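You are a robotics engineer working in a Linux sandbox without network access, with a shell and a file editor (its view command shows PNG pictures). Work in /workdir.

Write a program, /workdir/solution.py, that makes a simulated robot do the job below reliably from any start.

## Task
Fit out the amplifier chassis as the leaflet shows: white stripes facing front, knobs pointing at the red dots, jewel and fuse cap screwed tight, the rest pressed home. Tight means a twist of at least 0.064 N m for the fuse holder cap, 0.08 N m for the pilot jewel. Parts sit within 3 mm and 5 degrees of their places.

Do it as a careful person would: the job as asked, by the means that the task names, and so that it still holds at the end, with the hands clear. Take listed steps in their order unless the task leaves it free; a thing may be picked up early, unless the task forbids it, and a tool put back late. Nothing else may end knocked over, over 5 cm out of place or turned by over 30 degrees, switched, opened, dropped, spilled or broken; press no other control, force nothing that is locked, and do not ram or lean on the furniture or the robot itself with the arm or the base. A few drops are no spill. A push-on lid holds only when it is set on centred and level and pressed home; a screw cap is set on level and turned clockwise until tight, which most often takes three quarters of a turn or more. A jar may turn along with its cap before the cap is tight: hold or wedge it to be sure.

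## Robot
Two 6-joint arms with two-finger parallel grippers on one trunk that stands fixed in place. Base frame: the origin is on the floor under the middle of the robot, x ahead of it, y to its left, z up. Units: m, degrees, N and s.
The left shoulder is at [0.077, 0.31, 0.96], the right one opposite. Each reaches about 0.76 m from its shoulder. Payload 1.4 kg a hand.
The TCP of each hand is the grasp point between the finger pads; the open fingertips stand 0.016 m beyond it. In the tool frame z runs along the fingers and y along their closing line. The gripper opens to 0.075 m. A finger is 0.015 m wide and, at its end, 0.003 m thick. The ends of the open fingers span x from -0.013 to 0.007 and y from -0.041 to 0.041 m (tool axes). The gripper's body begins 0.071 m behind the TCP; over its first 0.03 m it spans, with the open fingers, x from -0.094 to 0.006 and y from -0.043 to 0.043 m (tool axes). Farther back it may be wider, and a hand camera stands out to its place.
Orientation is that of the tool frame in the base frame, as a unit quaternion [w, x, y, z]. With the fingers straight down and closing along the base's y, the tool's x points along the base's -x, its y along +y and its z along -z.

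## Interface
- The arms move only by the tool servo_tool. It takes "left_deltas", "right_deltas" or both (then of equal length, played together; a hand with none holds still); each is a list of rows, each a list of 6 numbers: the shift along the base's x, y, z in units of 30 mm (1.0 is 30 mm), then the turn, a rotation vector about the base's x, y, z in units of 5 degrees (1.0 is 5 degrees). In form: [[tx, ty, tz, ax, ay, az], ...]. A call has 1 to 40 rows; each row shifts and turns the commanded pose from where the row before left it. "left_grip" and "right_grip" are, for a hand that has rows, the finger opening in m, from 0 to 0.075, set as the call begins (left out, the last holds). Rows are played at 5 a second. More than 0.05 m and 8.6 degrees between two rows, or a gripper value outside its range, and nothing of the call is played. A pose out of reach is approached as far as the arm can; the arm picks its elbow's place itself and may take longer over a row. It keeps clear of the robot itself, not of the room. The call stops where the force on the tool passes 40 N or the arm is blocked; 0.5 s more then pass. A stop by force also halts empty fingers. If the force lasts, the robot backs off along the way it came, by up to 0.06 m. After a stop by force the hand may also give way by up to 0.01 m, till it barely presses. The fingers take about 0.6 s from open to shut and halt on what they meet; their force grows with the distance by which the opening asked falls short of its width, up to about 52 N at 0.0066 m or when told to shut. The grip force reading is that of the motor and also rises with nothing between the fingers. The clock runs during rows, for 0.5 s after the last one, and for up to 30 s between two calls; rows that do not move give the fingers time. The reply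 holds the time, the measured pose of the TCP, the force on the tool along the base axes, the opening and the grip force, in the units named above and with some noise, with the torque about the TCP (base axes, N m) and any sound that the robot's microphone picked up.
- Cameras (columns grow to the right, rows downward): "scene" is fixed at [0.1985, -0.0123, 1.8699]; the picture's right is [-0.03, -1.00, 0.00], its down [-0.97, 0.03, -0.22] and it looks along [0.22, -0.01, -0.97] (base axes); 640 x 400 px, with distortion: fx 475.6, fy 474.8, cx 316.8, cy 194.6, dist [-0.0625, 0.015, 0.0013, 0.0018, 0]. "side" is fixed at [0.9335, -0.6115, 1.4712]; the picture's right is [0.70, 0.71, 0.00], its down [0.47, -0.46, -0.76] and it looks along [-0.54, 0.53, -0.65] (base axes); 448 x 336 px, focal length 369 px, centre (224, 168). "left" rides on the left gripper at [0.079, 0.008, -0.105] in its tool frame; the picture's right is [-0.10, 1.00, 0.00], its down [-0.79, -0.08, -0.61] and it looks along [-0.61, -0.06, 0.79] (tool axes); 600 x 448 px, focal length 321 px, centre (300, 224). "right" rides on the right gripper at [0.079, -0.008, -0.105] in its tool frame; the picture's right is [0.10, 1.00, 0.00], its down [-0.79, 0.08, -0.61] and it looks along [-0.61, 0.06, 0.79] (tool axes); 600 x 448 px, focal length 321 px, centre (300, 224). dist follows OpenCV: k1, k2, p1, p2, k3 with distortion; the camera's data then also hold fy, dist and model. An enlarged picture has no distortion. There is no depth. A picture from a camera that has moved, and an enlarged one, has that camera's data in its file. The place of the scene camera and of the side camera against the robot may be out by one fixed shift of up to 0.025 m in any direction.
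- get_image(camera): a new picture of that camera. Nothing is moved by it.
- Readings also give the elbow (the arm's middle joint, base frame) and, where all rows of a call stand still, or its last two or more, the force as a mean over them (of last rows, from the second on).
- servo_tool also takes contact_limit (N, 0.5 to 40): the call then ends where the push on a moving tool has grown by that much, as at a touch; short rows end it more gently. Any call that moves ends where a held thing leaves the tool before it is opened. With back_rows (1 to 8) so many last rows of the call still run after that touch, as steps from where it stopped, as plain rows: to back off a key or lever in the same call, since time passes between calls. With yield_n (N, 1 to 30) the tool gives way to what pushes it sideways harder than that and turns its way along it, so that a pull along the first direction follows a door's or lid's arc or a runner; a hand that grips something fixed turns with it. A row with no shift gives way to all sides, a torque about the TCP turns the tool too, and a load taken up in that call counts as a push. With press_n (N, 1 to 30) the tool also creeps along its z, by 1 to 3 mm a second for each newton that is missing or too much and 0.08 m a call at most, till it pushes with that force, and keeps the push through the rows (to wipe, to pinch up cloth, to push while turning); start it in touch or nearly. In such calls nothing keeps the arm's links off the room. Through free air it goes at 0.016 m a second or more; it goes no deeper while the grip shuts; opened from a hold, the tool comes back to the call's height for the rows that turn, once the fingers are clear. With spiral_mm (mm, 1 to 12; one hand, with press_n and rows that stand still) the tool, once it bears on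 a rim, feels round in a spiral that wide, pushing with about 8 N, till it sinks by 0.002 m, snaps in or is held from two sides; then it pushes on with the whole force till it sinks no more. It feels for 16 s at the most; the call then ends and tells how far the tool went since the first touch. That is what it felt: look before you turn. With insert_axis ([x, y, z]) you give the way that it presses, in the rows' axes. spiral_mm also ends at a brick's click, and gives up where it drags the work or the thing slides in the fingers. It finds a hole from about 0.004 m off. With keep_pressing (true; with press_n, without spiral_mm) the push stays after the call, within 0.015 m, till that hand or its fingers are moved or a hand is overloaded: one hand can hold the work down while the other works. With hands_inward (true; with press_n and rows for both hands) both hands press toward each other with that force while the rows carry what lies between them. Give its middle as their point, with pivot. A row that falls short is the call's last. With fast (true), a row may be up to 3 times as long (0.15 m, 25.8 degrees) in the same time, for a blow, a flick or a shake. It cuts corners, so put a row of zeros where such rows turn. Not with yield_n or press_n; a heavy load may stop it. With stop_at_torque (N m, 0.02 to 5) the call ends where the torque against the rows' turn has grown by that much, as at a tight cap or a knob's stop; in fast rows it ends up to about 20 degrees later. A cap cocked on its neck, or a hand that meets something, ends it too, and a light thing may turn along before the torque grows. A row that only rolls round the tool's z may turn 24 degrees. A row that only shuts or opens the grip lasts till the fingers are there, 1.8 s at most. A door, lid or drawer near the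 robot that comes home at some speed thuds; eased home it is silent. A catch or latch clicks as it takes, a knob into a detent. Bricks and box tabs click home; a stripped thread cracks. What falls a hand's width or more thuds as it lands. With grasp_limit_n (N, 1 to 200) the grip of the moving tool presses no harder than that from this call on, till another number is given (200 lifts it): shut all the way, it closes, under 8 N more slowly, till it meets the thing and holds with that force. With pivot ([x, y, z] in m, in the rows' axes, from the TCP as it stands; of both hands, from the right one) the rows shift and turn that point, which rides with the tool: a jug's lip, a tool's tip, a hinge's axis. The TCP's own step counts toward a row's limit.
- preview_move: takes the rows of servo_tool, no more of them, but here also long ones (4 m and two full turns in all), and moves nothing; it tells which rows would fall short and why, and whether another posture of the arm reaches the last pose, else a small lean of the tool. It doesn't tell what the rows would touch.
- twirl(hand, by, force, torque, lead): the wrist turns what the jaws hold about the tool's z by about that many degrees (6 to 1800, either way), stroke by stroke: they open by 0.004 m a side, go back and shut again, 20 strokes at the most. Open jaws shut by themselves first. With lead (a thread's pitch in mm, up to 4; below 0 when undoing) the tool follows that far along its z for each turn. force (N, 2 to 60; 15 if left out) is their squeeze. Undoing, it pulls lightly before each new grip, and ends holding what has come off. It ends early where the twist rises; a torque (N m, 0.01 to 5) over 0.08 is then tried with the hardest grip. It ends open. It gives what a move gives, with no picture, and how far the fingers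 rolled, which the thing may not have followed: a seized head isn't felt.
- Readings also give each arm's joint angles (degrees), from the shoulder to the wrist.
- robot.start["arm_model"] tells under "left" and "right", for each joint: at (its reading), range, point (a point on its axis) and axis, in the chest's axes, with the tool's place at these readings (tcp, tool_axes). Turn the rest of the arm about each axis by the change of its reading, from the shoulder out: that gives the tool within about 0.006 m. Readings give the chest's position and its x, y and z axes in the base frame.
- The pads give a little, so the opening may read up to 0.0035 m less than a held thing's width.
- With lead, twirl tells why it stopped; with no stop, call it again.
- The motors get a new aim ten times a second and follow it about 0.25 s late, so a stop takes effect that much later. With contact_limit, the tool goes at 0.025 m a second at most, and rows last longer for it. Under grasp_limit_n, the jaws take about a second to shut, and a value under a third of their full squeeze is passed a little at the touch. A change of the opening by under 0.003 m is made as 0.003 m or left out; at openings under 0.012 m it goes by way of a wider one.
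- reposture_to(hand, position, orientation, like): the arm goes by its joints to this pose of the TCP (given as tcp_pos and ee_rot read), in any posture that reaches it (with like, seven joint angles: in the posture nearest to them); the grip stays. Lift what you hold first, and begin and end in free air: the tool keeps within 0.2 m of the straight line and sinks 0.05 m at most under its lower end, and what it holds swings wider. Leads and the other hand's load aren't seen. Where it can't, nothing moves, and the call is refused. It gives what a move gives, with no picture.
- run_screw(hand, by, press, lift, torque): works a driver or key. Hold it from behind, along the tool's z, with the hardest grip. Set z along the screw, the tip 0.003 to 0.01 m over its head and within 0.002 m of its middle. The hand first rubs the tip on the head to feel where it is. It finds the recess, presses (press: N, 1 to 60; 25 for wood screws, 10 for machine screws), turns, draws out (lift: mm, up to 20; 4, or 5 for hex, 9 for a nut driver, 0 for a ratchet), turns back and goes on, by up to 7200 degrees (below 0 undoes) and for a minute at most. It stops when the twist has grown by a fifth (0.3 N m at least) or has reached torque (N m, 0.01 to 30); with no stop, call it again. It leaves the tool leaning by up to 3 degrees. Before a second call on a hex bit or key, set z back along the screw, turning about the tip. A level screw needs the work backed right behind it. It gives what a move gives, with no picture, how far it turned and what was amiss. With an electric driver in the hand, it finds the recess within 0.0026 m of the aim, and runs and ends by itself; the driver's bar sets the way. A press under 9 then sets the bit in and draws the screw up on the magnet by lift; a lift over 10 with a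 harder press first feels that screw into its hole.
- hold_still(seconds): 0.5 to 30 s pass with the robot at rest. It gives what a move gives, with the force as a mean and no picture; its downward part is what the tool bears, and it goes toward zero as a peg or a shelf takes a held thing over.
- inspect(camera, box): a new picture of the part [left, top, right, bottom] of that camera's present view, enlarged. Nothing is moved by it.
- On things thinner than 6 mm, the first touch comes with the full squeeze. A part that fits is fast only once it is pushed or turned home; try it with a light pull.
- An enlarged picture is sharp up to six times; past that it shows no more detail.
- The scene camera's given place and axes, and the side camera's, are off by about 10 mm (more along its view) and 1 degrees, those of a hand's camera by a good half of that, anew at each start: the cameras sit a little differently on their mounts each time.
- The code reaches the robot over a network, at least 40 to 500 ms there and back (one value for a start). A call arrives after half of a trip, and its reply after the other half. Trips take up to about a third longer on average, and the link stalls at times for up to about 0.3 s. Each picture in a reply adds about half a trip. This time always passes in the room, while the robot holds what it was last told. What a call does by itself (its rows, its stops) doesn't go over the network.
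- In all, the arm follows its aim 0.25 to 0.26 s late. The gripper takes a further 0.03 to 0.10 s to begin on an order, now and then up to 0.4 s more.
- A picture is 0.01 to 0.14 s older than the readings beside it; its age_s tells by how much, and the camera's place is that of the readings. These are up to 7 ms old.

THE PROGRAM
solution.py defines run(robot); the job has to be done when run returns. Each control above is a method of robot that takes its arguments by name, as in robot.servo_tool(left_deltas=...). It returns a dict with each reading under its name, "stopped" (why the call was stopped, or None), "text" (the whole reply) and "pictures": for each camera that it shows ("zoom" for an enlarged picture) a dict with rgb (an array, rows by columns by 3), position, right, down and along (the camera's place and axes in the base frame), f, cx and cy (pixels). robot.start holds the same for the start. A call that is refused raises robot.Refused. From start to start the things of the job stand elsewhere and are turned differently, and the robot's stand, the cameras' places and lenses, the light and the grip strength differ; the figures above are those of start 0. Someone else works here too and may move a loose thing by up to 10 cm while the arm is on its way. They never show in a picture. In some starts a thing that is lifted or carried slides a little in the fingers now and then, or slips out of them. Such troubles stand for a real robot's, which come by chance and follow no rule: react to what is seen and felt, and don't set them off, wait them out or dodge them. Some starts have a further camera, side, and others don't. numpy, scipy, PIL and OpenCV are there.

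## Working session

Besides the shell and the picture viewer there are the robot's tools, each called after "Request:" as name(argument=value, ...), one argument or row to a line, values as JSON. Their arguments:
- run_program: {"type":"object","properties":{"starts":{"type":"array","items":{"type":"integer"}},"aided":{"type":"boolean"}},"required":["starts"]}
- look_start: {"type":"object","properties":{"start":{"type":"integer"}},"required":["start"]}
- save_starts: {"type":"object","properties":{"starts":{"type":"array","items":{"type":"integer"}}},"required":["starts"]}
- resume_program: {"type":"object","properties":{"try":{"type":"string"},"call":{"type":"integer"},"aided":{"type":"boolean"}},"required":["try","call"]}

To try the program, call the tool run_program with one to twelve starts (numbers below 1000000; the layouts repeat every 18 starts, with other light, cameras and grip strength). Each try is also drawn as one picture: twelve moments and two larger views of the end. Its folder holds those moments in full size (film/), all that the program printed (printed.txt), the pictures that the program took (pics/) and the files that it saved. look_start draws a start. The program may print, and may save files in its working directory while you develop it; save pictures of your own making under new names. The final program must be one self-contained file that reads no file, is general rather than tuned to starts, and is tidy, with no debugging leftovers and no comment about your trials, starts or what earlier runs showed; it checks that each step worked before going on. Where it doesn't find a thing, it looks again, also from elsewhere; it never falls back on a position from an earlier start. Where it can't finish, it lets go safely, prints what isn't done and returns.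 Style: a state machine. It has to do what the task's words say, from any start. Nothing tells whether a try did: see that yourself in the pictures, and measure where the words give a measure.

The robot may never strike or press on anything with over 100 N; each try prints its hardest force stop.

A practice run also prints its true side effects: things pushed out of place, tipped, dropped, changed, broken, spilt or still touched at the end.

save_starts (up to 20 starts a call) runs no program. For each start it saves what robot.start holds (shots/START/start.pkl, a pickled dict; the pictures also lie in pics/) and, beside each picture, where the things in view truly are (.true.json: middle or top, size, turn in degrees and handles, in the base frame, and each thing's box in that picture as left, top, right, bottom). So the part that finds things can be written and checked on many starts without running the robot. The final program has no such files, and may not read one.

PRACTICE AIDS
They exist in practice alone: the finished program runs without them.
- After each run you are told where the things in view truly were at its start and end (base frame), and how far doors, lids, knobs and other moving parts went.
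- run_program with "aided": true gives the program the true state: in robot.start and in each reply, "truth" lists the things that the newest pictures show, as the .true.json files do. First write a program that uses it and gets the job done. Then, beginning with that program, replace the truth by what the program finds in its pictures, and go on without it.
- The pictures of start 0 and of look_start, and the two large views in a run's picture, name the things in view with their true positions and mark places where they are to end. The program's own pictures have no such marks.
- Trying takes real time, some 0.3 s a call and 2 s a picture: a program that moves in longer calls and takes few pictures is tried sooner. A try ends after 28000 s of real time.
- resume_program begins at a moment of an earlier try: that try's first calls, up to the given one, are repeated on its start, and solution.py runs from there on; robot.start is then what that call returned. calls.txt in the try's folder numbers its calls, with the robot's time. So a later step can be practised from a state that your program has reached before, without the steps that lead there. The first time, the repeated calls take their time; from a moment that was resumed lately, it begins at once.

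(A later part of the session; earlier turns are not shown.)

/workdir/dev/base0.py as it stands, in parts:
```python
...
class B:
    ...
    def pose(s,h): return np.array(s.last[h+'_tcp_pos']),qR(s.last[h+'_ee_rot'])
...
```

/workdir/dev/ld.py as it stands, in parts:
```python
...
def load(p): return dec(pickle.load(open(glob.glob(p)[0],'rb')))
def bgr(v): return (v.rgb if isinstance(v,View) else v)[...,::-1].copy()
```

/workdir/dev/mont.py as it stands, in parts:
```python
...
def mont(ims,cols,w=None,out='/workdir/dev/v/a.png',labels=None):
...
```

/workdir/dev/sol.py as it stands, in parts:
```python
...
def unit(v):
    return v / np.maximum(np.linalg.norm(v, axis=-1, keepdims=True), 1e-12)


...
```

```bash
cd /workdir && cat dev/x_base.py dev/log.py dev/build.py dev/ld.py dev/t2.py dev/sh.py dev/tr.sh
```

```text
def park(a): return np.radians([85*SIDES[a.side],-5,75,60,0,0])
def go(a,q,solids,**k):
    if q.shape==(4,4): q=a.model.motor_angles(q)
    assert joint_room(q)>0,(q/DEG)
    r=a.route(q,solids,**k)
    if r is None: raise Trouble('no route')
    return a.follow(r)
SHOTS=[]
def snap(cam,p,r,name=''):
    v=cam.shoot(np.array(p)+r*np.r_[np.eye(3),-np.eye(3)]); SHOTS.append(dict(name=name,view=v,tool=cam.arm.tool if hasattr(cam,'arm') else None)); keep('shots',SHOTS); return v
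def say(a,name):
    r=a.reply; txt=[l for l in r['text'].splitlines() if not any(l.startswith(k) for k in("left_","right_","chest","t:","left joints","right joints"))]
    trace(f'{name} #{a.robot.n} t={r["t"]:.1f} w={a.width*1e3:.1f} gf={r[a.side+"_gripper_force"]} F={a.force} M={r[a.side+"_wrist_torque"]} p={(a.tool[:3,3]*1e3).round(1)} aim-read={(gap(a.reading,a.aim)*[1e3,1e3,1e3,57.3,57.3,57.3]).round(1)}',' | '.join(txt)[:300])
def observe(a,p,solids,az,el=30*DEG,d=(.25,.4)):
    q,eyes=a.outlooks(np.array(p),d,solids,12000); u=np.array([np.cos(az)*np.cos(el),np.sin(az)*np.cos(el),np.sin(el)])
    go(a,q[np.argmax(unit(eyes-p)@u)],solids)
def radial(a,p): d=np.array(p)[:2]-a.model.base[:2,3]; return np.arctan2(d[1],d[0])
def truth(robot,name):
    for t in robot.truth or []:
        if name in t['name']: trace('   truth',t)
LOOSE=[Solid.box((-235,212,-57),(40,397,-41)),Solid.box((-235,-398,-57),(40,-213,-41))]
def force_aim(a,q0,F,point):
    T=forward(q0); R=a.model.base[:3,:3].T; F=R@F; r=R@(point-a.model.tool(q0)[:3,3])
    return q0+jacobian(q0).T@np.r_[F,np.cross(r,F)]/STIFFNESS
def push(a,q0,F,point,rest=2,**k): return a.play(a.steps_through([force_aim(a,q0,np.array(F,float),point)])+[np.zeros(6)]*rest,**k)
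def rod(G,r,z0,z1): return np.c_[carry(G,[(0,0,z) for z in np.linspace(z0+r*.7,z1-r*.7,4)]),[r]*4]
def pick(A,P,az,th,s,w,solids,dz=0,**k):
    T=P@shift(z=s)@aimed(az,th*DEG)@shift(z=-dz)
    A.grip(w); go(A,T@shift(z=-.05),solids); A.glide(T@shift(z=-.004)); A.settle(T,.8*MM,3)
    A.grip(0,2,**k); say(A,'shut'); G=invert(A.tool)@P; G[1,3]=0
    A.glide(shift(z=.035)@A.tool); say(A,'lifted'); snap(A.camera,A.tool[:3,3],.045,'held'); return G
def tryin(A,B,G,S,depth,offs,name):
    "S: seated pose"
    for o in offs:
        H=shift(o[0]*MM,o[1]*MM,depth+.003)@S@invert(G); A.glide(shift(z=.003)@H); A.settle(H,.5*MM,4); e0=(A.tool@G)[:3,3]-S[:3,3]
        if o==offs[-1] and B: snap(B.camera,S[:3,3]+(0,0,.015),.028,'hover')
        A.step(np.array([0,0,-depth-.007,0,0,0]),1,5); P=A.tool@G
        trace(name,'off',(e0*1e3).round(1),'-> end',((P[:3,3]-S[:3,3])*1e3).round(1),'F',A.force,'IN' if P[2,3]-S[2,3]<.002 else 'stuck')
    if B: snap(B.camera,S[:3,3]+(0,0,.015),.028,'in')
def home(A,B,point,name,Fs=range(4,28,2)):
    q0=A.q.copy()
    for F in Fs:
        f=A.thrust(q0,F,point)
        if f is None: trace('too much',F); break
        st=A.press(q0,f,point)
        if st or 'heard' in A.reply['text']: say(A,f'{name} F{F} {f}'); break
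    else: say(A,'no snap')
    A.press(q0,(0,0,-1),point,0)
def release(A,w,back=.05): A.grip(w,2); A.glide(A.tool@shift(z=-back))
def descend(A,tool,heights=(.016,.010,.006,.003),along=UP):
    "closed-loop approach; returns slack estimate"
    A.glide(shift(*along*(heights[0]+.008))@tool); est=A.slack*0
    for i,h in enumerate(heights):
        T=shift(*along*h)@tool; q=A.model.motor_angles(T)
        A.play(A.steps_through([(A.q+A.slack+q+est)/2,q+est])); est=est+(A.slack-est)*(1 if i==0 else .7)
    return est,gap(A.tool,T)
def scan(A,G,S,depth,off,F=1.8,tilt=0,zig=5,span=3,n=16,per=2):
    u=unit(A.tool[:3,2]*[1,1,0]); u=np.array([np.cos(radial(A,S[:3,3])),np.sin(radial(A,S[:3,3])),0]); w=np.cross(UP,u)
    R=shift(z=depth)@S; R=advance(R,np.r_[(u*off[0]+w*off[1])*MM,w*tilt*DEG]); Gi=invert(G)
    est,e=descend(A,shift(*-u*span*MM)@R@Gi,(.013,.007,.0035))
    qs=[]
    for k in range(-2,n+1):
        z=zig*([1,-1][k%2] if per==1 else [1,1,-1,-1][k%4] if per==2 else [0,1,0,-1][k%4])*(0<=k<n)
        P=shift(*(u*span*(2*max(k,0)/n-1)+w*z)*MM)@R; q=A.model.motor_angles(P@Gi)
        qs.append(q+est+A.give(q,-UP*F*min(1,(k+2)/2),P[:3,3]))
    A.play(A.steps_through(qs)); d1=(A.tool@G)[:3,3]-S[:3,3]
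    P=frame(S[:3,:3],(A.tool@G)[:3,3]); qs=[]
    for k in range(6):
        Q=shift(*w*MM*[2,-2,2,-2,0,0][k]-UP*.0025*min(k+1,5)/5)@P; q=A.model.motor_angles(Q@Gi); qs.append(q+est+A.give(q,-UP*F,Q[:3,3]))
    A.play(A.steps_through(qs)); d2=(A.tool@G)[:3,3]-S[:3,3]
    c=lambda d:(np.array([d@u,d@w,d[2]])*1e3).round(1)
    ok=d2[2]<depth-.0025
    trace(f'tilt{tilt} zig{zig} per{per} F{F} off{off} hover err',c(e[:3]),'scan',c(d1),'then',c(d2),'IN' if ok else '--')
    return ok,est
def lift(A,est,h):
    q=A.model.motor_angles(shift(z=h)@A.tool); A.play(A.steps_through(np.linspace(A.q+A.slack*0+est,q+est,4)))

def insert(A,G,D,depth,**k):
    for off in ((0,0),(0,2),(0,-2),(3,0),(-3,0)):
        ok,est=scan(A,G,D,depth,off,**dict(dict(zig=7,F=1.0),**k))
        if ok: return est
        lift(A,est,depth+.008)
    raise Trouble('not in')
def ramp(A,G,point,Fs,name=''):
    q0=A.q.copy(); zs=[]
    for F in Fs:
        f=A.thrust(q0,F,point)
        if f is None: trace('too much',F); break
        st=A.press(q0,f,point); zs.append((F,round((A.tool@G)[2,3]*1e3,1)))
        if st or 'heard' in A.reply['text']: say(A,f'{name} F{F} {f}'); break
    A.press(q0,(0,0,-1),point,1); trace(name,'ramp',' '.join(f'{a}:{b}' for a,b in zs),'rest',round((A.tool@G)[2,3]*1e3,1),'lean',f)
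    return q0
def pull(A,G,F=2.5):
    q0=A.q.copy(); P=A.tool@G; A.press(q0,(0,0,F),P[:3,3],2); d=((A.tool@G)[2,3]-P[2,3])*1e3
    trace('pull',F,'rise',round(d,1))
    if d<3: A.press(q0,(0,0,0),P[:3,3],1)
    return d<3
def sink(A,G,D,est,F=1.5):
    zs=[]
    for i in range(8):
        P=A.tool@G; qs=[]; w=np.cross(UP,unit(A.tool[:3,2]*[1,1,0]))
        for k,z in enumerate((.4,-.4,0)):
            Q=frame(D[:3,:3],P[:3,3]-UP*.001*(k+1)); q=A.model.motor_angles(Q@invert(G)); qs.append(q+est+A.give(q,-UP*F+w*z,Q[:3,3]))
        A.play(A.steps_through(qs)); zs.append(round((A.tool@G)[2,3]*1e3,1))
        if P[2,3]-(A.tool@G)[2,3]<.0005: break
    trace('sink',*zs)
def tz(B,p,name):
    B.camera.shoot(np.array(p)+.03*np.r_[np.eye(3),-np.eye(3)])
    t=[t for t in B.robot.truth if name in t['name'] and np.hypot(t['centre'][0]-.585-p[0],t['centre'][1]-.05-p[1])<.03]
    return t and (round(t[0]['foot_top_z'][0]*1e3-798),t[0]['yaw'],t[0]['tilt'])
def ramp2(A,B,G,point,Fs,name):
    q0=A.q.copy(); zs=[]
    for F in Fs:
        f=A.thrust(q0,F,point)
        if f is None: trace('too much',F); break
        st=A.press(q0,f,point); txt=A.reply['text']; zs.append(f'{F}:{(A.tool@G)[2,3]*1e3:.1f}/{tz(B,point,name)}'.replace(' ',''))
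        if st or 'heard' in txt: say(A,f'{name} F{F} {f}'); break
    A.press(q0,(0,0,-1),point,1); trace(name,'ramp',*zs,'rest',round((A.tool@G)[2,3]*1e3,1),tz(B,point,name),'lean',f)
def shove(A,q0,f,point,pre=.4,hold=1,name=''):
    f=np.array(f,float); g=A.give(q0,f,point); aims=[A.aim]+[A.origin@forward(q0+g*k) for k in (pre/2,pre,pre,1,*[1]*hold,pre,.03)]
    steps=[]
    for a,b in zip(aims,aims[1:]):
        s=gap(a,b); n=int(max(np.linalg.norm(s[:3])/.145,np.linalg.norm(s[3:])/(25*DEG)))+1; steps+=[s/n]*n
    st=A.play(steps,fast=True); say(A,f'{name} shove {f.round(1)} give {(g/DEG).round(1)} rows {len(steps)} stop={st}')
    return st
def shoves(A,B,G,p,name,Fs=(12,16,20,24,28,32,36,40),lean=10):
    q0=A.q.copy(); a=radial(A,p); u=np.array([np.cos(a),np.sin(a),0]); log=[]
    for F in Fs:
        f=F*(u*np.tan(lean*DEG)-UP); g=A.give(q0,f,p); aims=[A.aim]+[A.origin@forward(q0+g*k) for k in (.2,.4,.4,1,1,.4,.03)]; steps=[]
        for a_,b in zip(aims,aims[1:]):
            s=gap(a_,b); n=int(max(np.linalg.norm(s[:3])/.145,np.linalg.norm(s[3:])/(25*DEG)))+1; steps+=[s/n]*n
        st=A.play(steps,fast=True); h='heard' in A.reply['text']; log.append(f'{F}:{(A.tool@G)[2,3]*1e3:.1f}/{tz(B,p,name)}{st or ""}'.replace(' ',''))
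        if h or st: break
    trace(name,'shoves',*log,'give',(g/DEG).round(1)); return h
def put(A,G,D,w,solids,load):
    go(A,shift(z=.025)@D@invert(G),solids,load=load); est,e=descend(A,D@invert(G),(.010,.005,.002,-.001,-.004)); release(A,w)
def strokes(A,B,D,G,w,n,name,force,span=100,F=2):
    T0=D@invert(G); azs=np.arange(-150,151,5)
    ok=joint_room(A.model.motor_angles(shift(*D[:3,3])@turn(2,azs*DEG)@shift(*-D[:3,3])@T0))>6*DEG
    i=j=30
    while ok[i-1] and i>1: i-=1
    while j<59 and ok[j+1]: j+=1
    hi=min(azs[j],span/2); lo=max(azs[i],hi-span); trace('range',azs[i],azs[j],'use',lo,hi); cur=0; stuck=0; last=None
    def arc(a,b,F,rest=0,**k):
        P=D@turn(2,np.linspace(a,b,int(abs(b-a)/8)+2)[1:]*DEG); qs=A.model.motor_angles(P@invert(G))
        return A.play(A.steps_through([q+A.give(q,-UP*F,D[:3,3]) for q in qs])+[np.zeros(6)]*rest,**k)
    for s in range(n):
        if s: A.grip(w,1); arc(cur,hi,0); cur=hi
        f=force(stuck); A.grip(0,2,grasp_limit_n=f); st=arc(cur,lo,F); cur=lo; t=tz(B,D[:3,3],name)
        d=(last[1]-t[1])%360 if last and t else None; last=t
        if d is not None and (d<.6*(hi-lo) or d>330): stuck+=1
        trace(name,s,'t',round(A.robot.t),'grip',f,A.reply[A.side+'_gripper_force'],round(A.width*1e3,1),'turned',d,'M',A.reply[A.side+"_wrist_torque"],'lag',round(wrap(heading(A.tool@G)-heading(D)-lo*DEG)/DEG,1),'z',round((A.tool@G)[2,3]*1e3,1),t,st or '')
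        if stuck>6 or 'crack' in A.reply['text']: break
    A.grip(w,1,grasp_limit_n=200)
import pickle, time, os
np.set_printoptions(precision=4,suppress=True,linewidth=170)
_T=open('trace.txt','w')
def trace(*a):
    print(*a,file=_T,flush=True)
class Logged:
    def __init__(s,r): s._r=r; s.start=r.start; s.Refused=r.Refused; s.n=0; s.t=0; s.truth=None
    def __getattr__(s,name):
        def f(**k):
            r=getattr(s._r,name)(**k); s.n+=1; s.t=r.get('t',s.t); s.truth=r.get('truth',s.truth)
            if 'heard' in r['text']: trace('   >>> #',s.n,[l for l in r['text'].splitlines() if 'heard' in l])
            return r
        return f
def keep(name,obj):
    def enc(o):
        if isinstance(o,View): return dict(png=cv2.imencode('.png',o.rgb)[1],focal=o.focal,centre=o.centre,pose=o.pose)
        if isinstance(o,dict): return {k:enc(v) for k,v in o.items()}
        if isinstance(o,(list,tuple)): return [enc(v) for v in o]
        return o
    pickle.dump(enc(obj),open(name+'.pkl','wb'))
class _P(pickle.Pickler):
    def persistent_id(s,o):
        if isinstance(o,Logged): return 'robot'
        if isinstance(o,type) and globals().get(o.__name__) is o: return 'class:'+o.__name__
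        if type(o).__name__=='Kind': return 'kind:'+o.name
        if isinstance(o,Lettering): return 'lettering'
def save_state(name,obj):
    with open(name+'.state','wb') as f: _P(f).dump(obj)
def load_state(path,robot):
    import glob
    class U(pickle.Unpickler):
        def persistent_load(s,i):
            if i=='robot': return robot
            if i=='lettering': return Lettering()
            k,n=i.split(':'); return globals()[n] if k=='class' else KINDS[n]
    return U(open(glob.glob('/workdir/runs/'+path+'.state')[0],'rb')).load()
def aimed(yaw,pitch,roll=0): return turn(2,yaw)@turn(1,np.pi-pitch)@turn(2,roll)
"""build.py [main.py] : concatenates src/ (+ dev logging unless 'final') into solution.py and dev/sol.py"""
import sys,glob,base64,zlib,textwrap,re,numpy as np
def source():
    s=''.join(open(f).read() for f in sorted(glob.glob('/workdir/src/*.py')))
    ink=np.load('/workdir/dev/ink_b.npy')>.45
    b=base64.b64encode(zlib.compress(np.packbits(ink).tobytes(),9)).decode()
    s=s.replace('@@LETTERING@@','\n'.join(textwrap.wrap(b,116)))
    for m in set(re.findall(r'@@(\w+)@@',s)): s=s.replace(f'@@{m}@@',open(f'/workdir/dev/{m}.txt').read().strip())
    return s
if __name__=='__main__':
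    s=source(); open('/workdir/dev/sol.py','w').write(s)
    if sys.argv[1:]==['final']:
        s=''.join(l for l in s.splitlines(True) if '#DEV' not in l)
        s=re.sub(r'\n{4,}','\n\n\n',s); open('/workdir/solution.py','w').write(s.rstrip()+'\n')
    elif sys.argv[1:]:
        for f in sys.argv[1:]: s+='\n'+open('/workdir/dev/'+f).read()
        open('/workdir/solution.py','w').write(s)
    print(len(s.splitlines()),'lines')
import sys,pickle,glob,cv2,numpy as np
sys.path.insert(0,'/workdir/dev')
from sol import *
from mont import mont
np.set_printoptions(precision=4,suppress=True,linewidth=170)
def dec(o):
    if isinstance(o,dict) and 'png' in o: return View(cv2.imdecode(o['png'],1),o['focal'],o['centre'],o['pose'])
    if isinstance(o,dict): return {k:dec(v) for k,v in o.items()}
    if isinstance(o,(list,tuple)): return [dec(v) for v in o]
    return o
def load(p): return dec(pickle.load(open(glob.glob(p)[0],'rb')))
def bgr(v): return (v.rgb if isinstance(v,View) else v)[...,::-1].copy()
from ld import *
def side(v,foot,axis,L,R,k=8):
    mid=foot+axis*L/2; w=unit(np.cross(axis,v.eye-mid))
    S,U=np.meshgrid(np.arange(-5*MM,L+5*MM,MM/k),np.arange(-R,R,MM/k))
    p=v.project(foot+S[...,None]*axis+U[...,None]*w).astype(np.float32)
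    im=cv2.remap(bgr(v),p[...,0],p[...,1],cv2.INTER_CUBIC); im=(255*(im/255.)**.75).astype(np.uint8)
    for s in range(0,int(L*1e3)+1,5):
        x=(s+5)*k; cv2.line(im,(x,0),(x,6 if s%10 else 12),(0,255,255),1); im[int(R*1e3*k),x-1:x+2]=(0,255,255)
        if s%10==0: cv2.putText(im,str(s),(x-8,24),0,.4,(0,255,255),1,cv2.LINE_AA)
    for u in range(-20,21,5):
        y=int((R*1e3+u)*k); cv2.line(im,(0,y),(8 if u%10 else 16,y),(0,255,255),1)
    print('view angle to axis',np.degrees(np.arccos(unit(v.eye-mid)@axis)).round(),'dist',np.linalg.norm(v.eye-mid).round(3))
    return im
if __name__=='__main__':
    for r in ('007_start0','006_start11'):
        s=load(f'/workdir/runs/{r}/survey.pkl')
        for i,c in enumerate(s['close']): print(r,i,c['name'],(c['p']*1e3).round(),(unit(c['view'].eye-c['p'])).round(2))
from ld import *
s=load(f'/workdir/runs/{sys.argv[1]}*/shots.pkl'); cols=int(sys.argv[2]); w=int(sys.argv[3])
if sys.argv[4:]: s=[s[int(i)] for i in sys.argv[4:]]
def up(v):
    im=bgr(v); r,d=v.pose[2,0],v.pose[2,1]
    k=(0 if d<0 else 2) if abs(d)>abs(r) else (1 if r>0 else 3)
    return np.rot90(im,k).copy()
mont([up(c['view']) for c in s],cols,w,labels=[c['name'] for c in s])
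#!/bin/bash
grep -v "${2:-zzzz}" /workdir/runs/$1*/trace.txt | sed "s/'name': //; s/'size': [^]]*], //; s/, 'box'.*//; s/the commanded pose.*//; s/stops so far: [0-9]* *|*//"
```

```bash
cd /workdir && cat dev/m_cal3.py dev/m_cal.py; cat dev/x14.py dev/x15.py dev/x12.py
```

```text
def park(a): return np.radians([85*SIDES[a.side],-5,75,60,0,0])
def go(a,q,solids,**k):
    r=a.route(q,solids,**k)
    if r is None: raise Trouble('no route')
    return a.follow(r)
def calibrate(a,L,solids,n=8):
    target=np.array([-.03,0,0]); q,eyes=a.outlooks(target,(.2,.34),solids,12000)
    d=np.linalg.norm(eyes-target,axis=1); el=np.arcsin(eyes[:,2]/d)
    ok=(el>22*DEG)&(np.abs(q[:,4])<60*DEG)&(np.abs(q[:,5])<85*DEG); q,d,el,eyes=q[ok],d[ok],el[ok],eyes[ok]
    first=np.argmin(np.abs(el-60*DEG)+8*np.abs(d-.26)+.2*np.abs(q[:,4:]).sum(1))
    trace(a.side,'cands',len(q),'first',q[first]/DEG,d[first],el[first]/DEG)
    go(a,q[first],solids)
    v=a.camera.take(a.camera.whole.centre,1.05)
    f=L.locate(v,.22,np.arange(-8,9,4)*DEG,[.92,1,1.08],(.03,.1))
    if not f: raise Trouble('first')
    a.model.learn(a.q,a.lag,*f[:2]); seen=[a.q]
    for i in range(n):
        q,eyes=a.outlooks(target,(.18,.36),solids,12000)
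        d=np.linalg.norm(eyes-target,axis=1); el=np.arcsin(eyes[:,2]/d)
        q=q[(el>20*DEG)&(np.abs(q[:,4])<60*DEG)&(np.abs(q[:,5])<85*DEG)]
        D=np.linalg.norm((q[:,None]-np.array(seen))*[1,1,1,1,1,.6],axis=-1)
        k=np.argmax(np.minimum(D.min(1),.35+.3*i)-.25*D[:,-1])
        go(a,q[k],solids); seen.append(a.q)
        v=a.camera.shoot(L.points); pre=a.tool
        f=a.sight(L,v,(.015,.05),True)
        trace(i,'t',round(a.robot.t,1),(q[k]/DEG).round(),f and f[2],(gap(pre,a.tool)*[1e3,1e3,1e3,57.3,57.3,57.3]).round(2))
    trace((a.model.values*np.r_[[1e3]*3,[57.3]*9,[1e3]*3,[57.3]*15]).round(2))
def run(robot):
    t0=time.time(); robot=Logged(robot); base=shift(-.585,0,-.797); L=Lettering()
    arms=[Arm(robot,s,base) for s in SIDES]
    for a in arms: a.follow([park(a)])
    cam=FixedCamera(robot,'scene',base)
    if not cam.register(L): print('not registered'); return
    base=cam.pose@invert(cam.whole.pose); base=frame(turn(2,heading(base))[:3,:3],base[:3,3])
    for a in arms: a.model.nominal_base=base@a.origin
    out=dict(base=base,table=cam.map(-.046,base[:2,3]+(.27,-.64),base[:2,3]+(.80,.68),1600),close=[]); out['truth']=[t for t in robot.start['truth'] if 'lead' not in t['name'] and 'chassis' not in t['name']]
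    for t in out['truth']:
        p=np.array(t['centre'])-(.585,-base[1,3],.797); r=max(t['size'])/2+.014
        out['close'].append(dict(name=t['name'],p=p,view=cam.shoot(p+r*np.r_[np.eye(3),-np.eye(3)])))
    keep('survey',out); trace('wall',time.time()-t0)
def park(a): return np.radians([85*SIDES[a.side],-5,75,60,0,0])
def go(a,q,solids,**k):
    r=a.route(q,solids,**k)
    if r is None: raise Trouble('no route')
    return a.follow(r)
def calibrate(a,L,solids,n=8):
    target=np.array([-.03,0,0]); q,eyes=a.outlooks(target,(.2,.34),solids,12000)
    d=np.linalg.norm(eyes-target,axis=1); el=np.arcsin(eyes[:,2]/d)
    ok=(el>22*DEG)&(np.abs(q[:,4])<60*DEG)&(np.abs(q[:,5])<85*DEG); q,d,el,eyes=q[ok],d[ok],el[ok],eyes[ok]
    first=np.argmin(np.abs(el-60*DEG)+8*np.abs(d-.26)+.2*np.abs(q[:,4:]).sum(1))
    trace(a.side,'cands',len(q),'first',q[first]/DEG,d[first],el[first]/DEG)
    go(a,q[first],solids)
    v=a.camera.take(a.camera.whole.centre,1.05)
    f=L.locate(v,.22,np.arange(-8,9,4)*DEG,[.92,1,1.08],(.03,.1))
    if not f: raise Trouble('first')
    a.model.learn(a.q,a.lag,*f[:2]); seen=[a.q]
    for i in range(n):
        q,eyes=a.outlooks(target,(.18,.36),solids,12000)
        d=np.linalg.norm(eyes-target,axis=1); el=np.arcsin(eyes[:,2]/d)
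        q=q[(el>20*DEG)&(np.abs(q[:,4])<60*DEG)&(np.abs(q[:,5])<85*DEG)]
        D=np.linalg.norm((q[:,None]-np.array(seen))*[1,1,1,1,1,.6],axis=-1)
        k=np.argmax(np.minimum(D.min(1),.35+.3*i)-.25*D[:,-1])
        go(a,q[k],solids); seen.append(a.q)
        v=a.camera.shoot(L.points); pre=a.tool
        f=a.sight(L,v,(.015,.05),True)
        trace(i,'t',round(a.robot.t,1),(q[k]/DEG).round(),f and f[2],(gap(pre,a.tool)*[1e3,1e3,1e3,57.3,57.3,57.3]).round(2))
    trace((a.model.values*np.r_[[1e3]*3,[57.3]*9,[1e3]*3,[57.3]*15]).round(2))
def run(robot):
    robot=Logged(robot); base=shift(-.585,0,-.797); L=Lettering()
    arms=[Arm(robot,s,base) for s in SIDES]
    for a in arms: a.follow([park(a)])
    cam=FixedCamera(robot,'scene',base)
    if not cam.register(L): print('not registered'); return
    base=cam.pose@invert(cam.whole.pose); base=frame(turn(2,heading(base))[:3,:3],base[:3,3])
    for a in arms: a.model.nominal_base=base@a.origin
    out=dict(base=base,table=cam.map(-.046,base[:2,3]+(.27,-.64),base[:2,3]+(.80,.68),1600),truth=robot.truth,close=[])
    solids=CHASSIS+[Solid.box((-300,200,-57),(150,600,50)),Solid.box((-300,-600,-57),(150,-200,0))]
    for a in arms:
        calibrate(a,L,solids)
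        B=a.model.base@invert(a.origin); out[a.side]=B
        for t in out['truth']:
            c=np.array(t['centre'])
            if (c[1]-.05)*SIDES[a.side]<0 or 'lead' in t['name']: continue
            p=c-(.585,-base[1,3],.797)
            q,eyes=a.outlooks(p,(.17,.25),solids)
            if not len(q): trace('no outlook',t['name']); continue
            el=np.arcsin(unit(eyes-p)[:,2]); k=np.argmin(np.abs(el-45*DEG)+.5*np.abs(q-a.q).max(1))
            go(a,q[k],solids); r=max(t['size'])/2+.014
            out['close'].append(dict(name=t['name'],p=p,view=a.camera.shoot(p+r*np.r_[np.eye(3),-np.eye(3)])))
        if a.side=='left':
            T=shift(-.15,.1,.06)@aimed(-.4,50*DEG); go(a,a.model.motor_angles(T),solids); a.settle(T,.1*MM,6)
            for d in ((.002,0,0),(0,.002,0),(0,0,-.002),(0,-.001,0),(0,0,-.02)):
                T=shift(*d)@T; trace('step',d); a.settle(T,.15*MM,4)
        go(a,park(a),solids)
    trace('end',robot.n,robot.t)
    keep('survey',out); save_state('cal',dict(arms=arms,cam=cam,n=robot.n))
def run(robot):
    robot=Logged(robot); S=load_state('019_start0/end',robot); robot.n=S['n']; B,A=S['arms']
    C=Solid.cylinder; st=dict(cap=C(shift(-.082,.35,TRAY),.018,0,.07),pre=C(shift(-.002,-.043),.011,0,.06),pw=C(shift(.06,.05),.016,0,.09),bulb=C(shift(-.062,.075),.006,0,.027))
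    solids=lambda:CHASSIS+LOOSE+list(st.values())
    D=shift(-.068,.15,-.012)@turn(2,47*DEG); T=D@shift(z=.0285)@aimed(0,50*DEG)@shift(x=-.002,z=-.0165+.004)
    A.grip(.02); go(A,T@shift(z=-.04),solids()); A.glide(T@shift(z=-.003)); A.settle(T,.6*MM,4); A.grip(0,2); say(A,'fuse shut'); G=invert(A.tool)@D
    snap(B.camera,D[:3,3]+(0,0,.03),.025,'fuse regrip'); shoves(A,B,G,D[:3,3]+(0,0,.025),'fuse'); snap(B.camera,D[:3,3]+(0,0,.03),.025,'fuse pressed'); release(A,.02)
    try:
        G=pick(A,shift(-.06,-.305,-.042),0,40,.013,.03,solids(),.011); truth(robot,'knob'); trace('expected',(A.tool@G)[:3,3]+(.585,.05,.798))
        D=shift(-.062,-.136,.004); go(A,shift(z=.03)@D@invert(G),solids(),load=rod(G,.01,0,.018))
        observe(B,(-.06,-.13,.02),solids(),150*DEG,d=(.3,.5)); snap(B.camera,D[:3,3]+(0,0,.025),.03,'hover')
        est=insert(A,G,D,.0095); sink(A,G,D,est); snap(B.camera,D[:3,3]+(0,0,.015),.03,'in'); shoves(A,B,G,D[:3,3]+(0,0,.008),'knob'); snap(B.camera,D[:3,3]+(0,0,.015),.03,'pressed')
    except Trouble as e: trace('trouble',e)
    release(A,.03); snap(B.camera,D[:3,3]+(0,0,.015),.03,'left'); go(B,park(B),solids())
    for name,src,dst,s,w,L in (('cap',(-.197,-.283,-.042),(-.19,.10,TABLE),.014,.035,.02),('jewel',(-.182,-.35,-.042),(-.19,.04,TABLE),.014,.04,.032)):
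        G=pick(A,shift(*src)@turn(2,10*DEG),0,25,s,w,solids(),.007); put(A,G,shift(*dst)@turn(2,50*DEG),w,solids(),rod(G,.011,0,L)); truth(robot,name)
    observe(A,(-.065,.11,.02),solids(),-130*DEG); A,B=B,A
    S.update(n=robot.n); save_state('relay',S)
    for name,src,dst,s,w,L in (('holder cap',(-.19,.10,TABLE),(-.068,.15,.005),.014,.03,.02),('jewel',(-.19,.04,TABLE),(-.062,.075,.005),.012,.036,.032)):
        try:
            G=pick(A,shift(*src)@turn(2,-30*DEG),0,20,s,w+.006,solids(),.008); D=shift(*dst)@turn(2,-22*DEG)
            go(A,shift(z=.035)@D@invert(G),solids(),load=rod(G,.01,0,L)); est=insert(A,G,D,.005); sink(A,G,D,est); snap(B.camera,D[:3,3]+(0,0,.015),.03,'in'); trace(tz(B,D[:3,3],name))
            D[2,3]=(A.tool@G)[2,3]
            strokes(A,B,D,G,w,12,name,lambda s:[8,8,8,8,8,8,8,12,16,24,36,52][s],span=80)
        except Trouble as e: trace('trouble',e)
        release(A,w); snap(B.camera,D[:3,3]+(0,0,.015),.03,'left')
def run(robot):
    robot=Logged(robot); S=load_state('007_start0/cal',robot); robot.n=S['n']; B,A=S['arms']
    C=Solid.cylinder; st=dict(cap=C(shift(-.082,.35,TRAY),.018,0,.07),pre=C(shift(-.172,.365,TRAY),.011,0,.052),pw=C(shift(-.082,.26,TRAY),.016,0,.08))
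    solids=lambda:CHASSIS+LOOSE+list(st.values())
    for name,src,dst,depth,az,az2,th,s,dz,w,L in (('fuse',(-.122,-.245,-.053),(-.068,.15,-.012),.022,15,47,50,.029,.0135,.022,.032),):
        G=pick(A,shift(*src)@turn(2,az*DEG),0,th,s,w,solids(),dz); D=shift(*dst)@turn(2,az2*DEG)
        go(A,shift(z=.04)@D@invert(G),solids(),load=rod(G,.006,0,L))
        est=insert(A,G,D,depth); sink(A,G,D,est); sink(A,G,D,est); shoves(A,A,G,D[:3,3]+(0,0,.025),name,(16,20,24,28,32,36)); snap(A.camera,D[:3,3]+(0,0,.02),.03,'fuse')
        release(A,w)
    T=A.aim; q=A.q.copy(); r=A.reading; v=rotation_vector(r[:3,:3]); a=np.linalg.norm(v); quat=[np.cos(a/2),*(v/a*np.sin(a/2))]
    t0=robot.t; A.reply=A.call('reposture_to',hand=A.side,position=list(r[:3,3]),orientation=quat); trace('reposture',robot.t-t0,gap(r,A.reading)*1e3,A.reply['text'][:200]); A.aim=r
    for name,src,dst,s,w,L in (('cap',(-.197,-.283,-.042),(-.19,.10,TABLE),.014,.035,.02),('jewel',(-.182,-.35,-.042),(-.19,.04,TABLE),.014,.04,.032)):
        G=pick(A,shift(*src)@turn(2,10*DEG),0,25,s,w,solids(),.007); put(A,G,shift(*dst)@turn(2,50*DEG),w,solids(),rod(G,.011,0,L))
    go(A,park(A),solids()); A,B=B,A
    for name,src,dst,s,w,L in (('holder cap',(-.186,.106,TABLE),(-.068,.15,.005),.014,.03,.02),('jewel',(-.185,.048,TABLE),(-.062,.075,.005),.012,.036,.032)):
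        S['cam'].shoot(np.array(src)+.05*np.r_[np.eye(3),-np.eye(3)]); t=[t for t in robot.truth if name in t['name']]
        if t: src=(t[0]['centre'][0]-.585,t[0]['centre'][1]-.05,TABLE); trace('src',src)
        try:
            G=pick(A,shift(*src)@turn(2,-30*DEG),0,20,s,w+.006,solids(),.008); D=shift(*dst)@turn(2,-22*DEG)
            go(A,shift(z=.035)@D@invert(G),solids(),load=rod(G,.01,0,L)); est=insert(A,G,D,.005); sink(A,G,D,est)
            D[2,3]=(A.tool@G)[2,3]
            strokes(A,A,D,G,w,26,name,lambda s:[8,8,12,18,26,38,52][s],span=130)
        except Trouble as e: trace('trouble',e)
        release(A,w)
def run(robot):
    robot=Logged(robot); S=load_state('007_start0/cal',robot); robot.n=S['n']; A,B=S['arms']
    C=Solid.cylinder; st=dict(cap=C(shift(-.082,.35,TRAY),.018,0,.07),pre=C(shift(-.172,.365,TRAY),.011,0,.052),pw=C(shift(-.082,.26,TRAY),.016,0,.08))
    solids=lambda:CHASSIS+LOOSE+list(st.values())
    observe(B,(.02,0,.02),solids(),-120*DEG)
    G=pick(A,shift(-.172,.365,-.047),-10*DEG,48,.036,.037,solids()); del st['pre']; D=shift(-.002,-.043,.004)@turn(2,-20*DEG)
    go(A,shift(z=.03)@D@invert(G),solids(),load=rod(G,.0105,0,.057))
    est=insert(A,G,D,.005); sink(A,G,D,est)
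    if not pull(A,G,2.5): est=insert(A,G,D,.005); sink(A,G,D,est)
    ramp2(A,B,G,D[:3,3]+(0,0,.005),(3,6),'preamp')
    for F in (2.5,4,6,8):
        if not pull(A,G,F): 
            est=insert(A,G,D,.005); sink(A,G,D,est); ramp2(A,B,G,D[:3,3]+(0,0,.005),(6,12,18,24),'preamp')
            for F in (2.5,4,6,8):
                if not pull(A,G,F): insert(A,G,D,.005); break
            break
    release(A,.04); st['pre']=C(D,.011,0,.057)
    G=pick(A,shift(-.082,.26,-.052),-10*DEG,50,.055,.048,solids()); del st['pw']; D=shift(.06,.05,.002)
    go(A,shift(z=.03)@D@invert(G),solids(),load=rod(G,.016,0,.089))
    est=insert(A,G,D@turn(2,-25*DEG),.0105); sink(A,G,D@turn(2,-25*DEG),est); lift(A,est,.02)
    est=insert(A,G,D,.0105); sink(A,G,D,est); ramp2(A,B,G,D[:3,3]+(0,0,.01),range(4,28,2),'power')
    if pull(A,G,3): pass
    else: insert(A,G,D,.0105)
    release(A,.048); st['pw']=C(D,.016,0,.089); go(A,park(A),solids())
    A,B=B,A
    observe(B,(-.06,.08,.02),solids(),130*DEG)
    for name,src,dst,depth,az,az2,th,s,dz,w,L in (('bulb',(-.122,-.325,-.051),(-.062,.075,.001),.009,10,45,40,.020,.010,.028,.026),
             ('fuse',(-.122,-.245,-.053),(-.068,.15,0),.010,15,47,50,.026,.008,.022,.032),
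             ('knob',(-.066,-.245,-.042),(-.062,-.012,.004),.0095,0,0,40,.013,.011,.03,.018)):
        try:
            G=pick(A,shift(*src)@turn(2,az*DEG),0,th,s,w,solids(),dz); D=shift(*dst)@turn(2,az2*DEG)
            go(A,shift(z=.03)@D@invert(G),solids(),load=rod(G,.006,0,L)); snap(B.camera,D[:3,3]+(0,0,.025),.03,'hover')
            est=insert(A,G,D,depth); sink(A,G,D,est); snap(B.camera,D[:3,3]+(0,0,.015),.03,'in')
            ramp2(A,B,G,D[:3,3]+(0,0,.01),range(3,28,2),name); snap(B.camera,D[:3,3]+(0,0,.015),.03,'pressed')
            if not pull(A,G,3): sink(A,G,D,insert(A,G,D,depth))
        except Trouble as e: trace('trouble',e)
        release(A,w); snap(B.camera,D[:3,3]+(0,0,.015),.03,'left')
    S.update(n=robot.n); save_state('end',S)
```

View /workdir/start0/pics/000_scene.png

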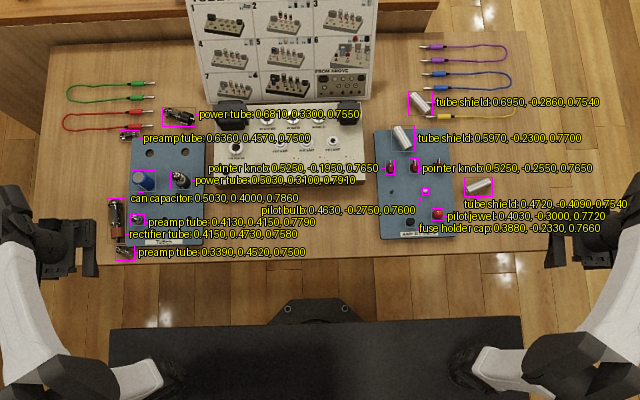

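```bash
cd /workdir/dev && cat mont.py && python3 -c "
from ld import *
s=load('/workdir/runs/007_start0/survey.pkl')
print(s.keys())
for i,c in enumerate(s['close']): print(i,c['name'],(c['p']*1e3).round(),(unit(c['view'].eye-c['p'])).round(2), c['view'].size, round(c['view'].focal))
for t in s['truth']: print({k:v for k,v in t.items() if k!='box'})
def up(v):
    im=bgr(v); r,d=v.pose[2,0],v.pose[2,1]
    k=(0 if d<0 else 2) if abs(d)>abs(r) else (1 if r>0 else 3)
    return np.rot90(im,k).copy()
mont([up(c['view']) for c in s['close']],4,420,labels=[str(i)+c['name'] for i,c in enumerate(s['close'])])
"
```

```text
import sys,cv2,glob,numpy as np
def mont(ims,cols,w=None,out='/workdir/dev/v/a.png',labels=None):
    w=w or ims[0].shape[1]
    o=[]
    for i,im in enumerate(ims):
        im=cv2.resize(im,(w,int(im.shape[0]*w/im.shape[1])),interpolation=cv2.INTER_AREA if im.shape[1]>w else cv2.INTER_CUBIC)
        if im.ndim==2: im=cv2.cvtColor(im,cv2.COLOR_GRAY2BGR)
        if labels: cv2.putText(im,str(labels[i]),(4,16),0,0.5,(0,255,255),1,cv2.LINE_AA)
        o.append(im)
    h=max(i.shape[0] for i in o); o=[np.pad(i,((0,h-i.shape[0]),(0,0),(0,0))) for i in o]
    while len(o)%cols: o.append(np.zeros_like(o[0]))
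    cv2.imwrite(out,np.vstack([np.hstack(o[i:i+cols]) for i in range(0,len(o),cols)]))
if __name__=='__main__':
    d=glob.glob(f'/workdir/runs/{sys.argv[1]}*')[0]; cols=int(sys.argv[2]); w=int(sys.argv[3])
    fs=[sorted(glob.glob(f'{d}/pics/{int(n):03d}_*.png'))[0] for n in sys.argv[4:]]
    mont([cv2.imread(f)[::-1,::-1].copy() for f in fs],cols,w,labels=[f.split('/')[-1][:-4] for f in fs])
dict_keys(['base', 'table', 'truth', 'close', 'left', 'right'])
0 power tube [-82. 265.  -6.] [-0.51  0.47  0.72] [600 448] 1000
1 preamp tube [-172.  370.  -18.] [-0.44  0.09  0.89] [600 448] 1261
2 can capacitor [-82. 355. -11.] [-0.5   0.46  0.73] [600 448] 1103
3 mains fuse [-122. -240.  -36.] [-0.23 -0.67  0.7 ] [600 448] 1926
4 tube shield [  12. -275.  -27.] [-0.47 -0.5   0.73] [600 448] 1335
5 tube shield [ 110. -331.  -43.] [-0.55 -0.54  0.64] [600 448] 1228
6 tube shield [-113. -454.  -43.] [-0.39 -0.51  0.76] [600 448] 1370
7 pilot bulb [-122. -320.  -37.] [-0.23 -0.68  0.7 ] [600 448] 1925
8 fuse holder cap [-197. -278.  -31.] [-0.05 -0.7   0.71] [600 448] 1925
9 pilot jewel [-182. -345.  -25.] [-0.23 -0.67  0.7 ] [600 448] 1926
10 pointer knob [ -60. -240.  -32.] [-0.26 -0.66  0.71] [600 448] 1831
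11 pointer knob [ -60. -300.  -32.] [-0.26 -0.66  0.71] [600 448] 1831
{'name': 'mains fuse', 'centre': [0.463, -0.195, 0.761], 'size': [0.006, 0.006, 0.032], 'yaw': -90.0, 'tilt': 0, 'foot_top_z': [0.745, 0.777]}
{'name': 'rectifier tube', 'centre': [0.415, 0.473, 0.758], 'size': [0.037, 0.037, 0.109], 'yaw': -171.0, 'tilt': 90, 'foot_top_z': [0.74, 0.777]}
{'name': 'power tube', 'centre': [0.681, 0.33, 0.755], 'size': [0.032, 0.032, 0.089], 'yaw': -14.0, 'tilt': 92, 'foot_top_z': [0.734, 0.776]}
{'name': 'power tube', 'centre': [0.503, 0.31, 0.791], 'size': [0.032, 0.032, 0.089], 'yaw': -90.0, 'tilt': 0, 'foot_top_z': [0.746, 0.835]}
{'name': 'preamp tube', 'centre': [0.413, 0.415, 0.779], 'size': [0.021, 0.021, 0.057], 'yaw': -90.0, 'tilt': 0, 'foot_top_z': [0.751, 0.808]}
{'name': 'preamp tube', 'centre': [0.339, 0.452, 0.75], 'size': [0.021, 0.021, 0.057], 'yaw': 62.0, 'tilt': 90, 'foot_top_z': [0.74, 0.761]}
{'name': 'preamp tube', 'centre': [0.636, 0.457, 0.75], 'size': [0.021, 0.021, 0.057], 'yaw': 100.0, 'tilt': 90, 'foot_top_z': [0.74, 0.761]}
{'name': 'tube shield', 'centre': [0.597, -0.23, 0.77], 'size': [0.027, 0.027, 0.062], 'yaw': -65.0, 'tilt': 90, 'foot_top_z': [0.751, 0.789]}
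{'name': 'tube shield', 'centre': [0.695, -0.286, 0.754], 'size': [0.027, 0.027, 0.062], 'yaw': 127.0, 'tilt': 90, 'foot_top_z': [0.734, 0.773]}
{'name': 'tube shield', 'centre': [0.472, -0.409, 0.754], 'size': [0.027, 0.027, 0.062], 'yaw': 22.0, 'tilt': 90, 'foot_top_z': [0.734, 0.773]}
{'name': 'can capacitor', 'centre': [0.503, 0.4, 0.786], 'size': [0.035, 0.035, 0.08], 'yaw': -90.0, 'tilt': 0, 'foot_top_z': [0.746, 0.826]}
{'name': 'pilot bulb', 'centre': [0.463, -0.275, 0.76], 'size': [0.012, 0.012, 0.026], 'yaw': -90.0, 'tilt': 0, 'foot_top_z': [0.747, 0.773]}
{'name': 'fuse holder cap', 'centre': [0.388, -0.233, 0.766], 'size': [0.019, 0.019, 0.02], 'yaw': 76.0, 'tilt': 0, 'foot_top_z': [0.756, 0.776]}
{'name': 'pilot jewel', 'centre': [0.403, -0.3, 0.772], 'size': [0.024, 0.024, 0.032], 'yaw': -90.0, 'tilt': 0, 'foot_top_z': [0.756, 0.788]}
{'name': 'pointer knob', 'centre': [0.525, -0.195, 0.765], 'size': [0.021, 0.033, 0.018], 'yaw': -90.0, 'tilt': 0, 'foot_top_z': [0.756, 0.774]}
{'name': 'pointer knob', 'centre': [0.525, -0.255, 0.765], 'size': [0.021, 0.033, 0.018], 'yaw': -90.0, 'tilt': 0, 'foot_top_z': [0.756, 0.774]}
```

View /workdir/dev/v/a.png

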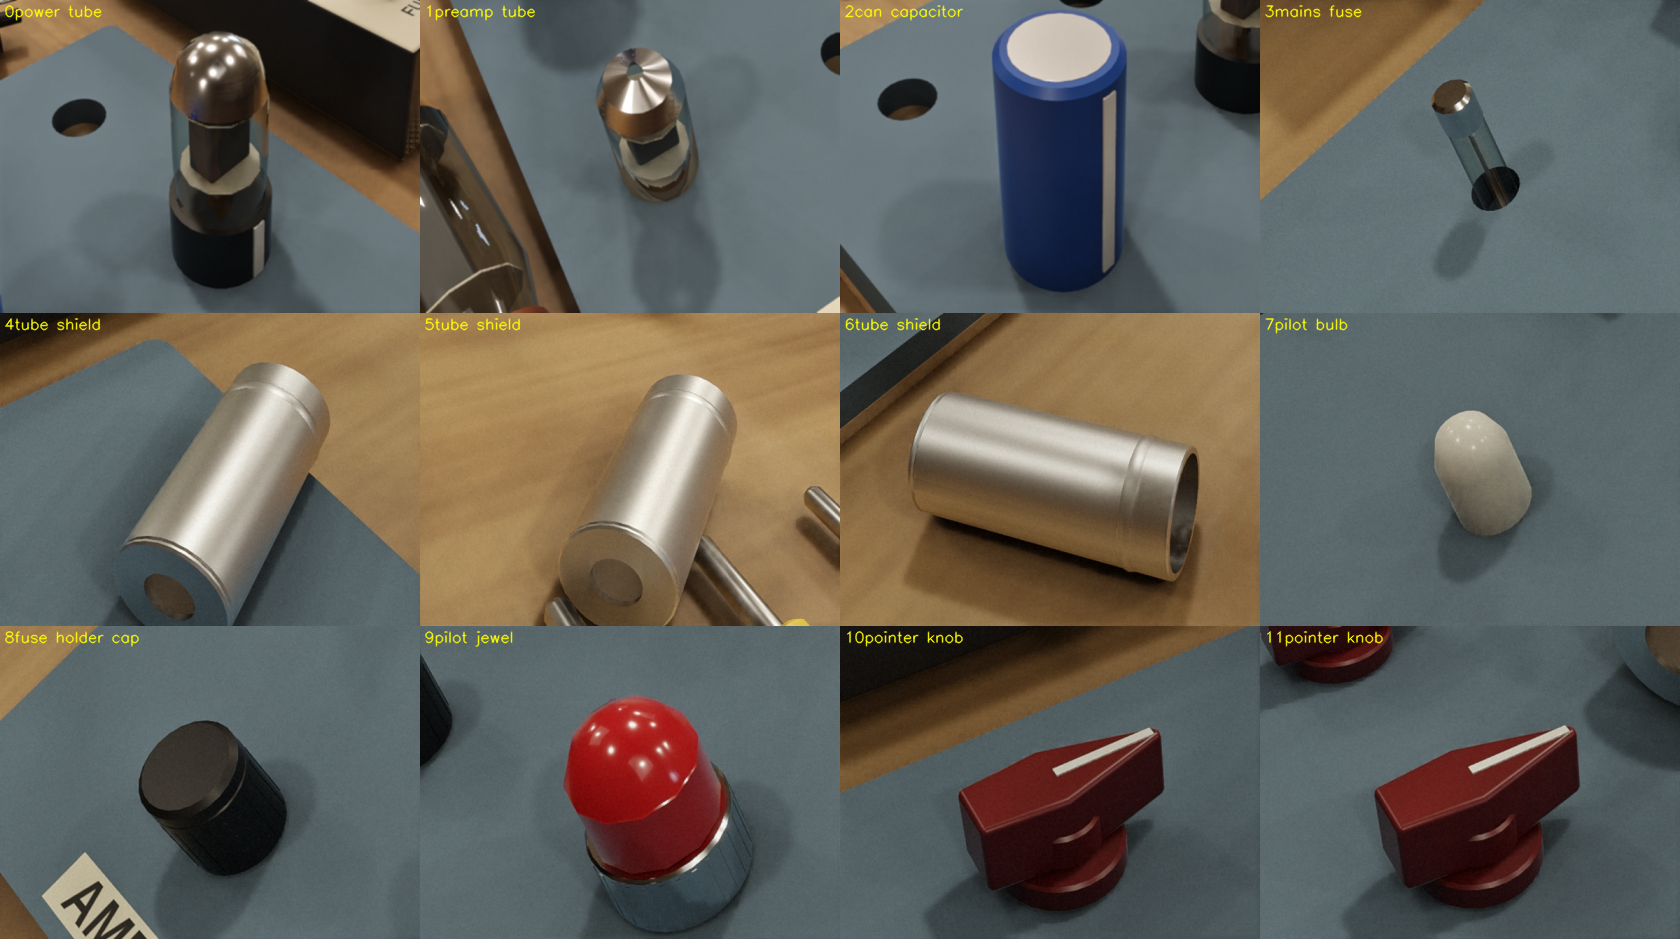

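```bash
cd /workdir/dev && python3 -c "
from ld import *
fs=sorted(glob.glob('/workdir/runs/02[34]_start*/survey.pkl'),key=lambda f:int(f.split('start')[1].split('/')[0]))
ims=[];lab=[]
for f in fs[:6]:
    s=load(f); ims.append(bgr(s['table'])); lab.append(f.split('/')[-2]); print(s['table'].size)
mont(ims,2,1000,labels=lab)
ims=[];lab=[]
for f in fs[6:12]:
    s=load(f); ims.append(bgr(s['table'])); lab.append(f.split('/')[-2])
mont(ims,2,1000,labels=lab,out='v/b.png')
ims=[];lab=[]
for f in fs[12:]+['/workdir/runs/007_start0/survey.pkl']:
    s=load(f); ims.append(bgr(s['table'])); lab.append(f.split('/')[-2])
mont(ims,2,1000,labels=lab,out='v/c.png')
"
```

```text
[2112  848]
[2112  848]
[2112  848]
[2112  848]
[2112  848]
[2112  848]
```

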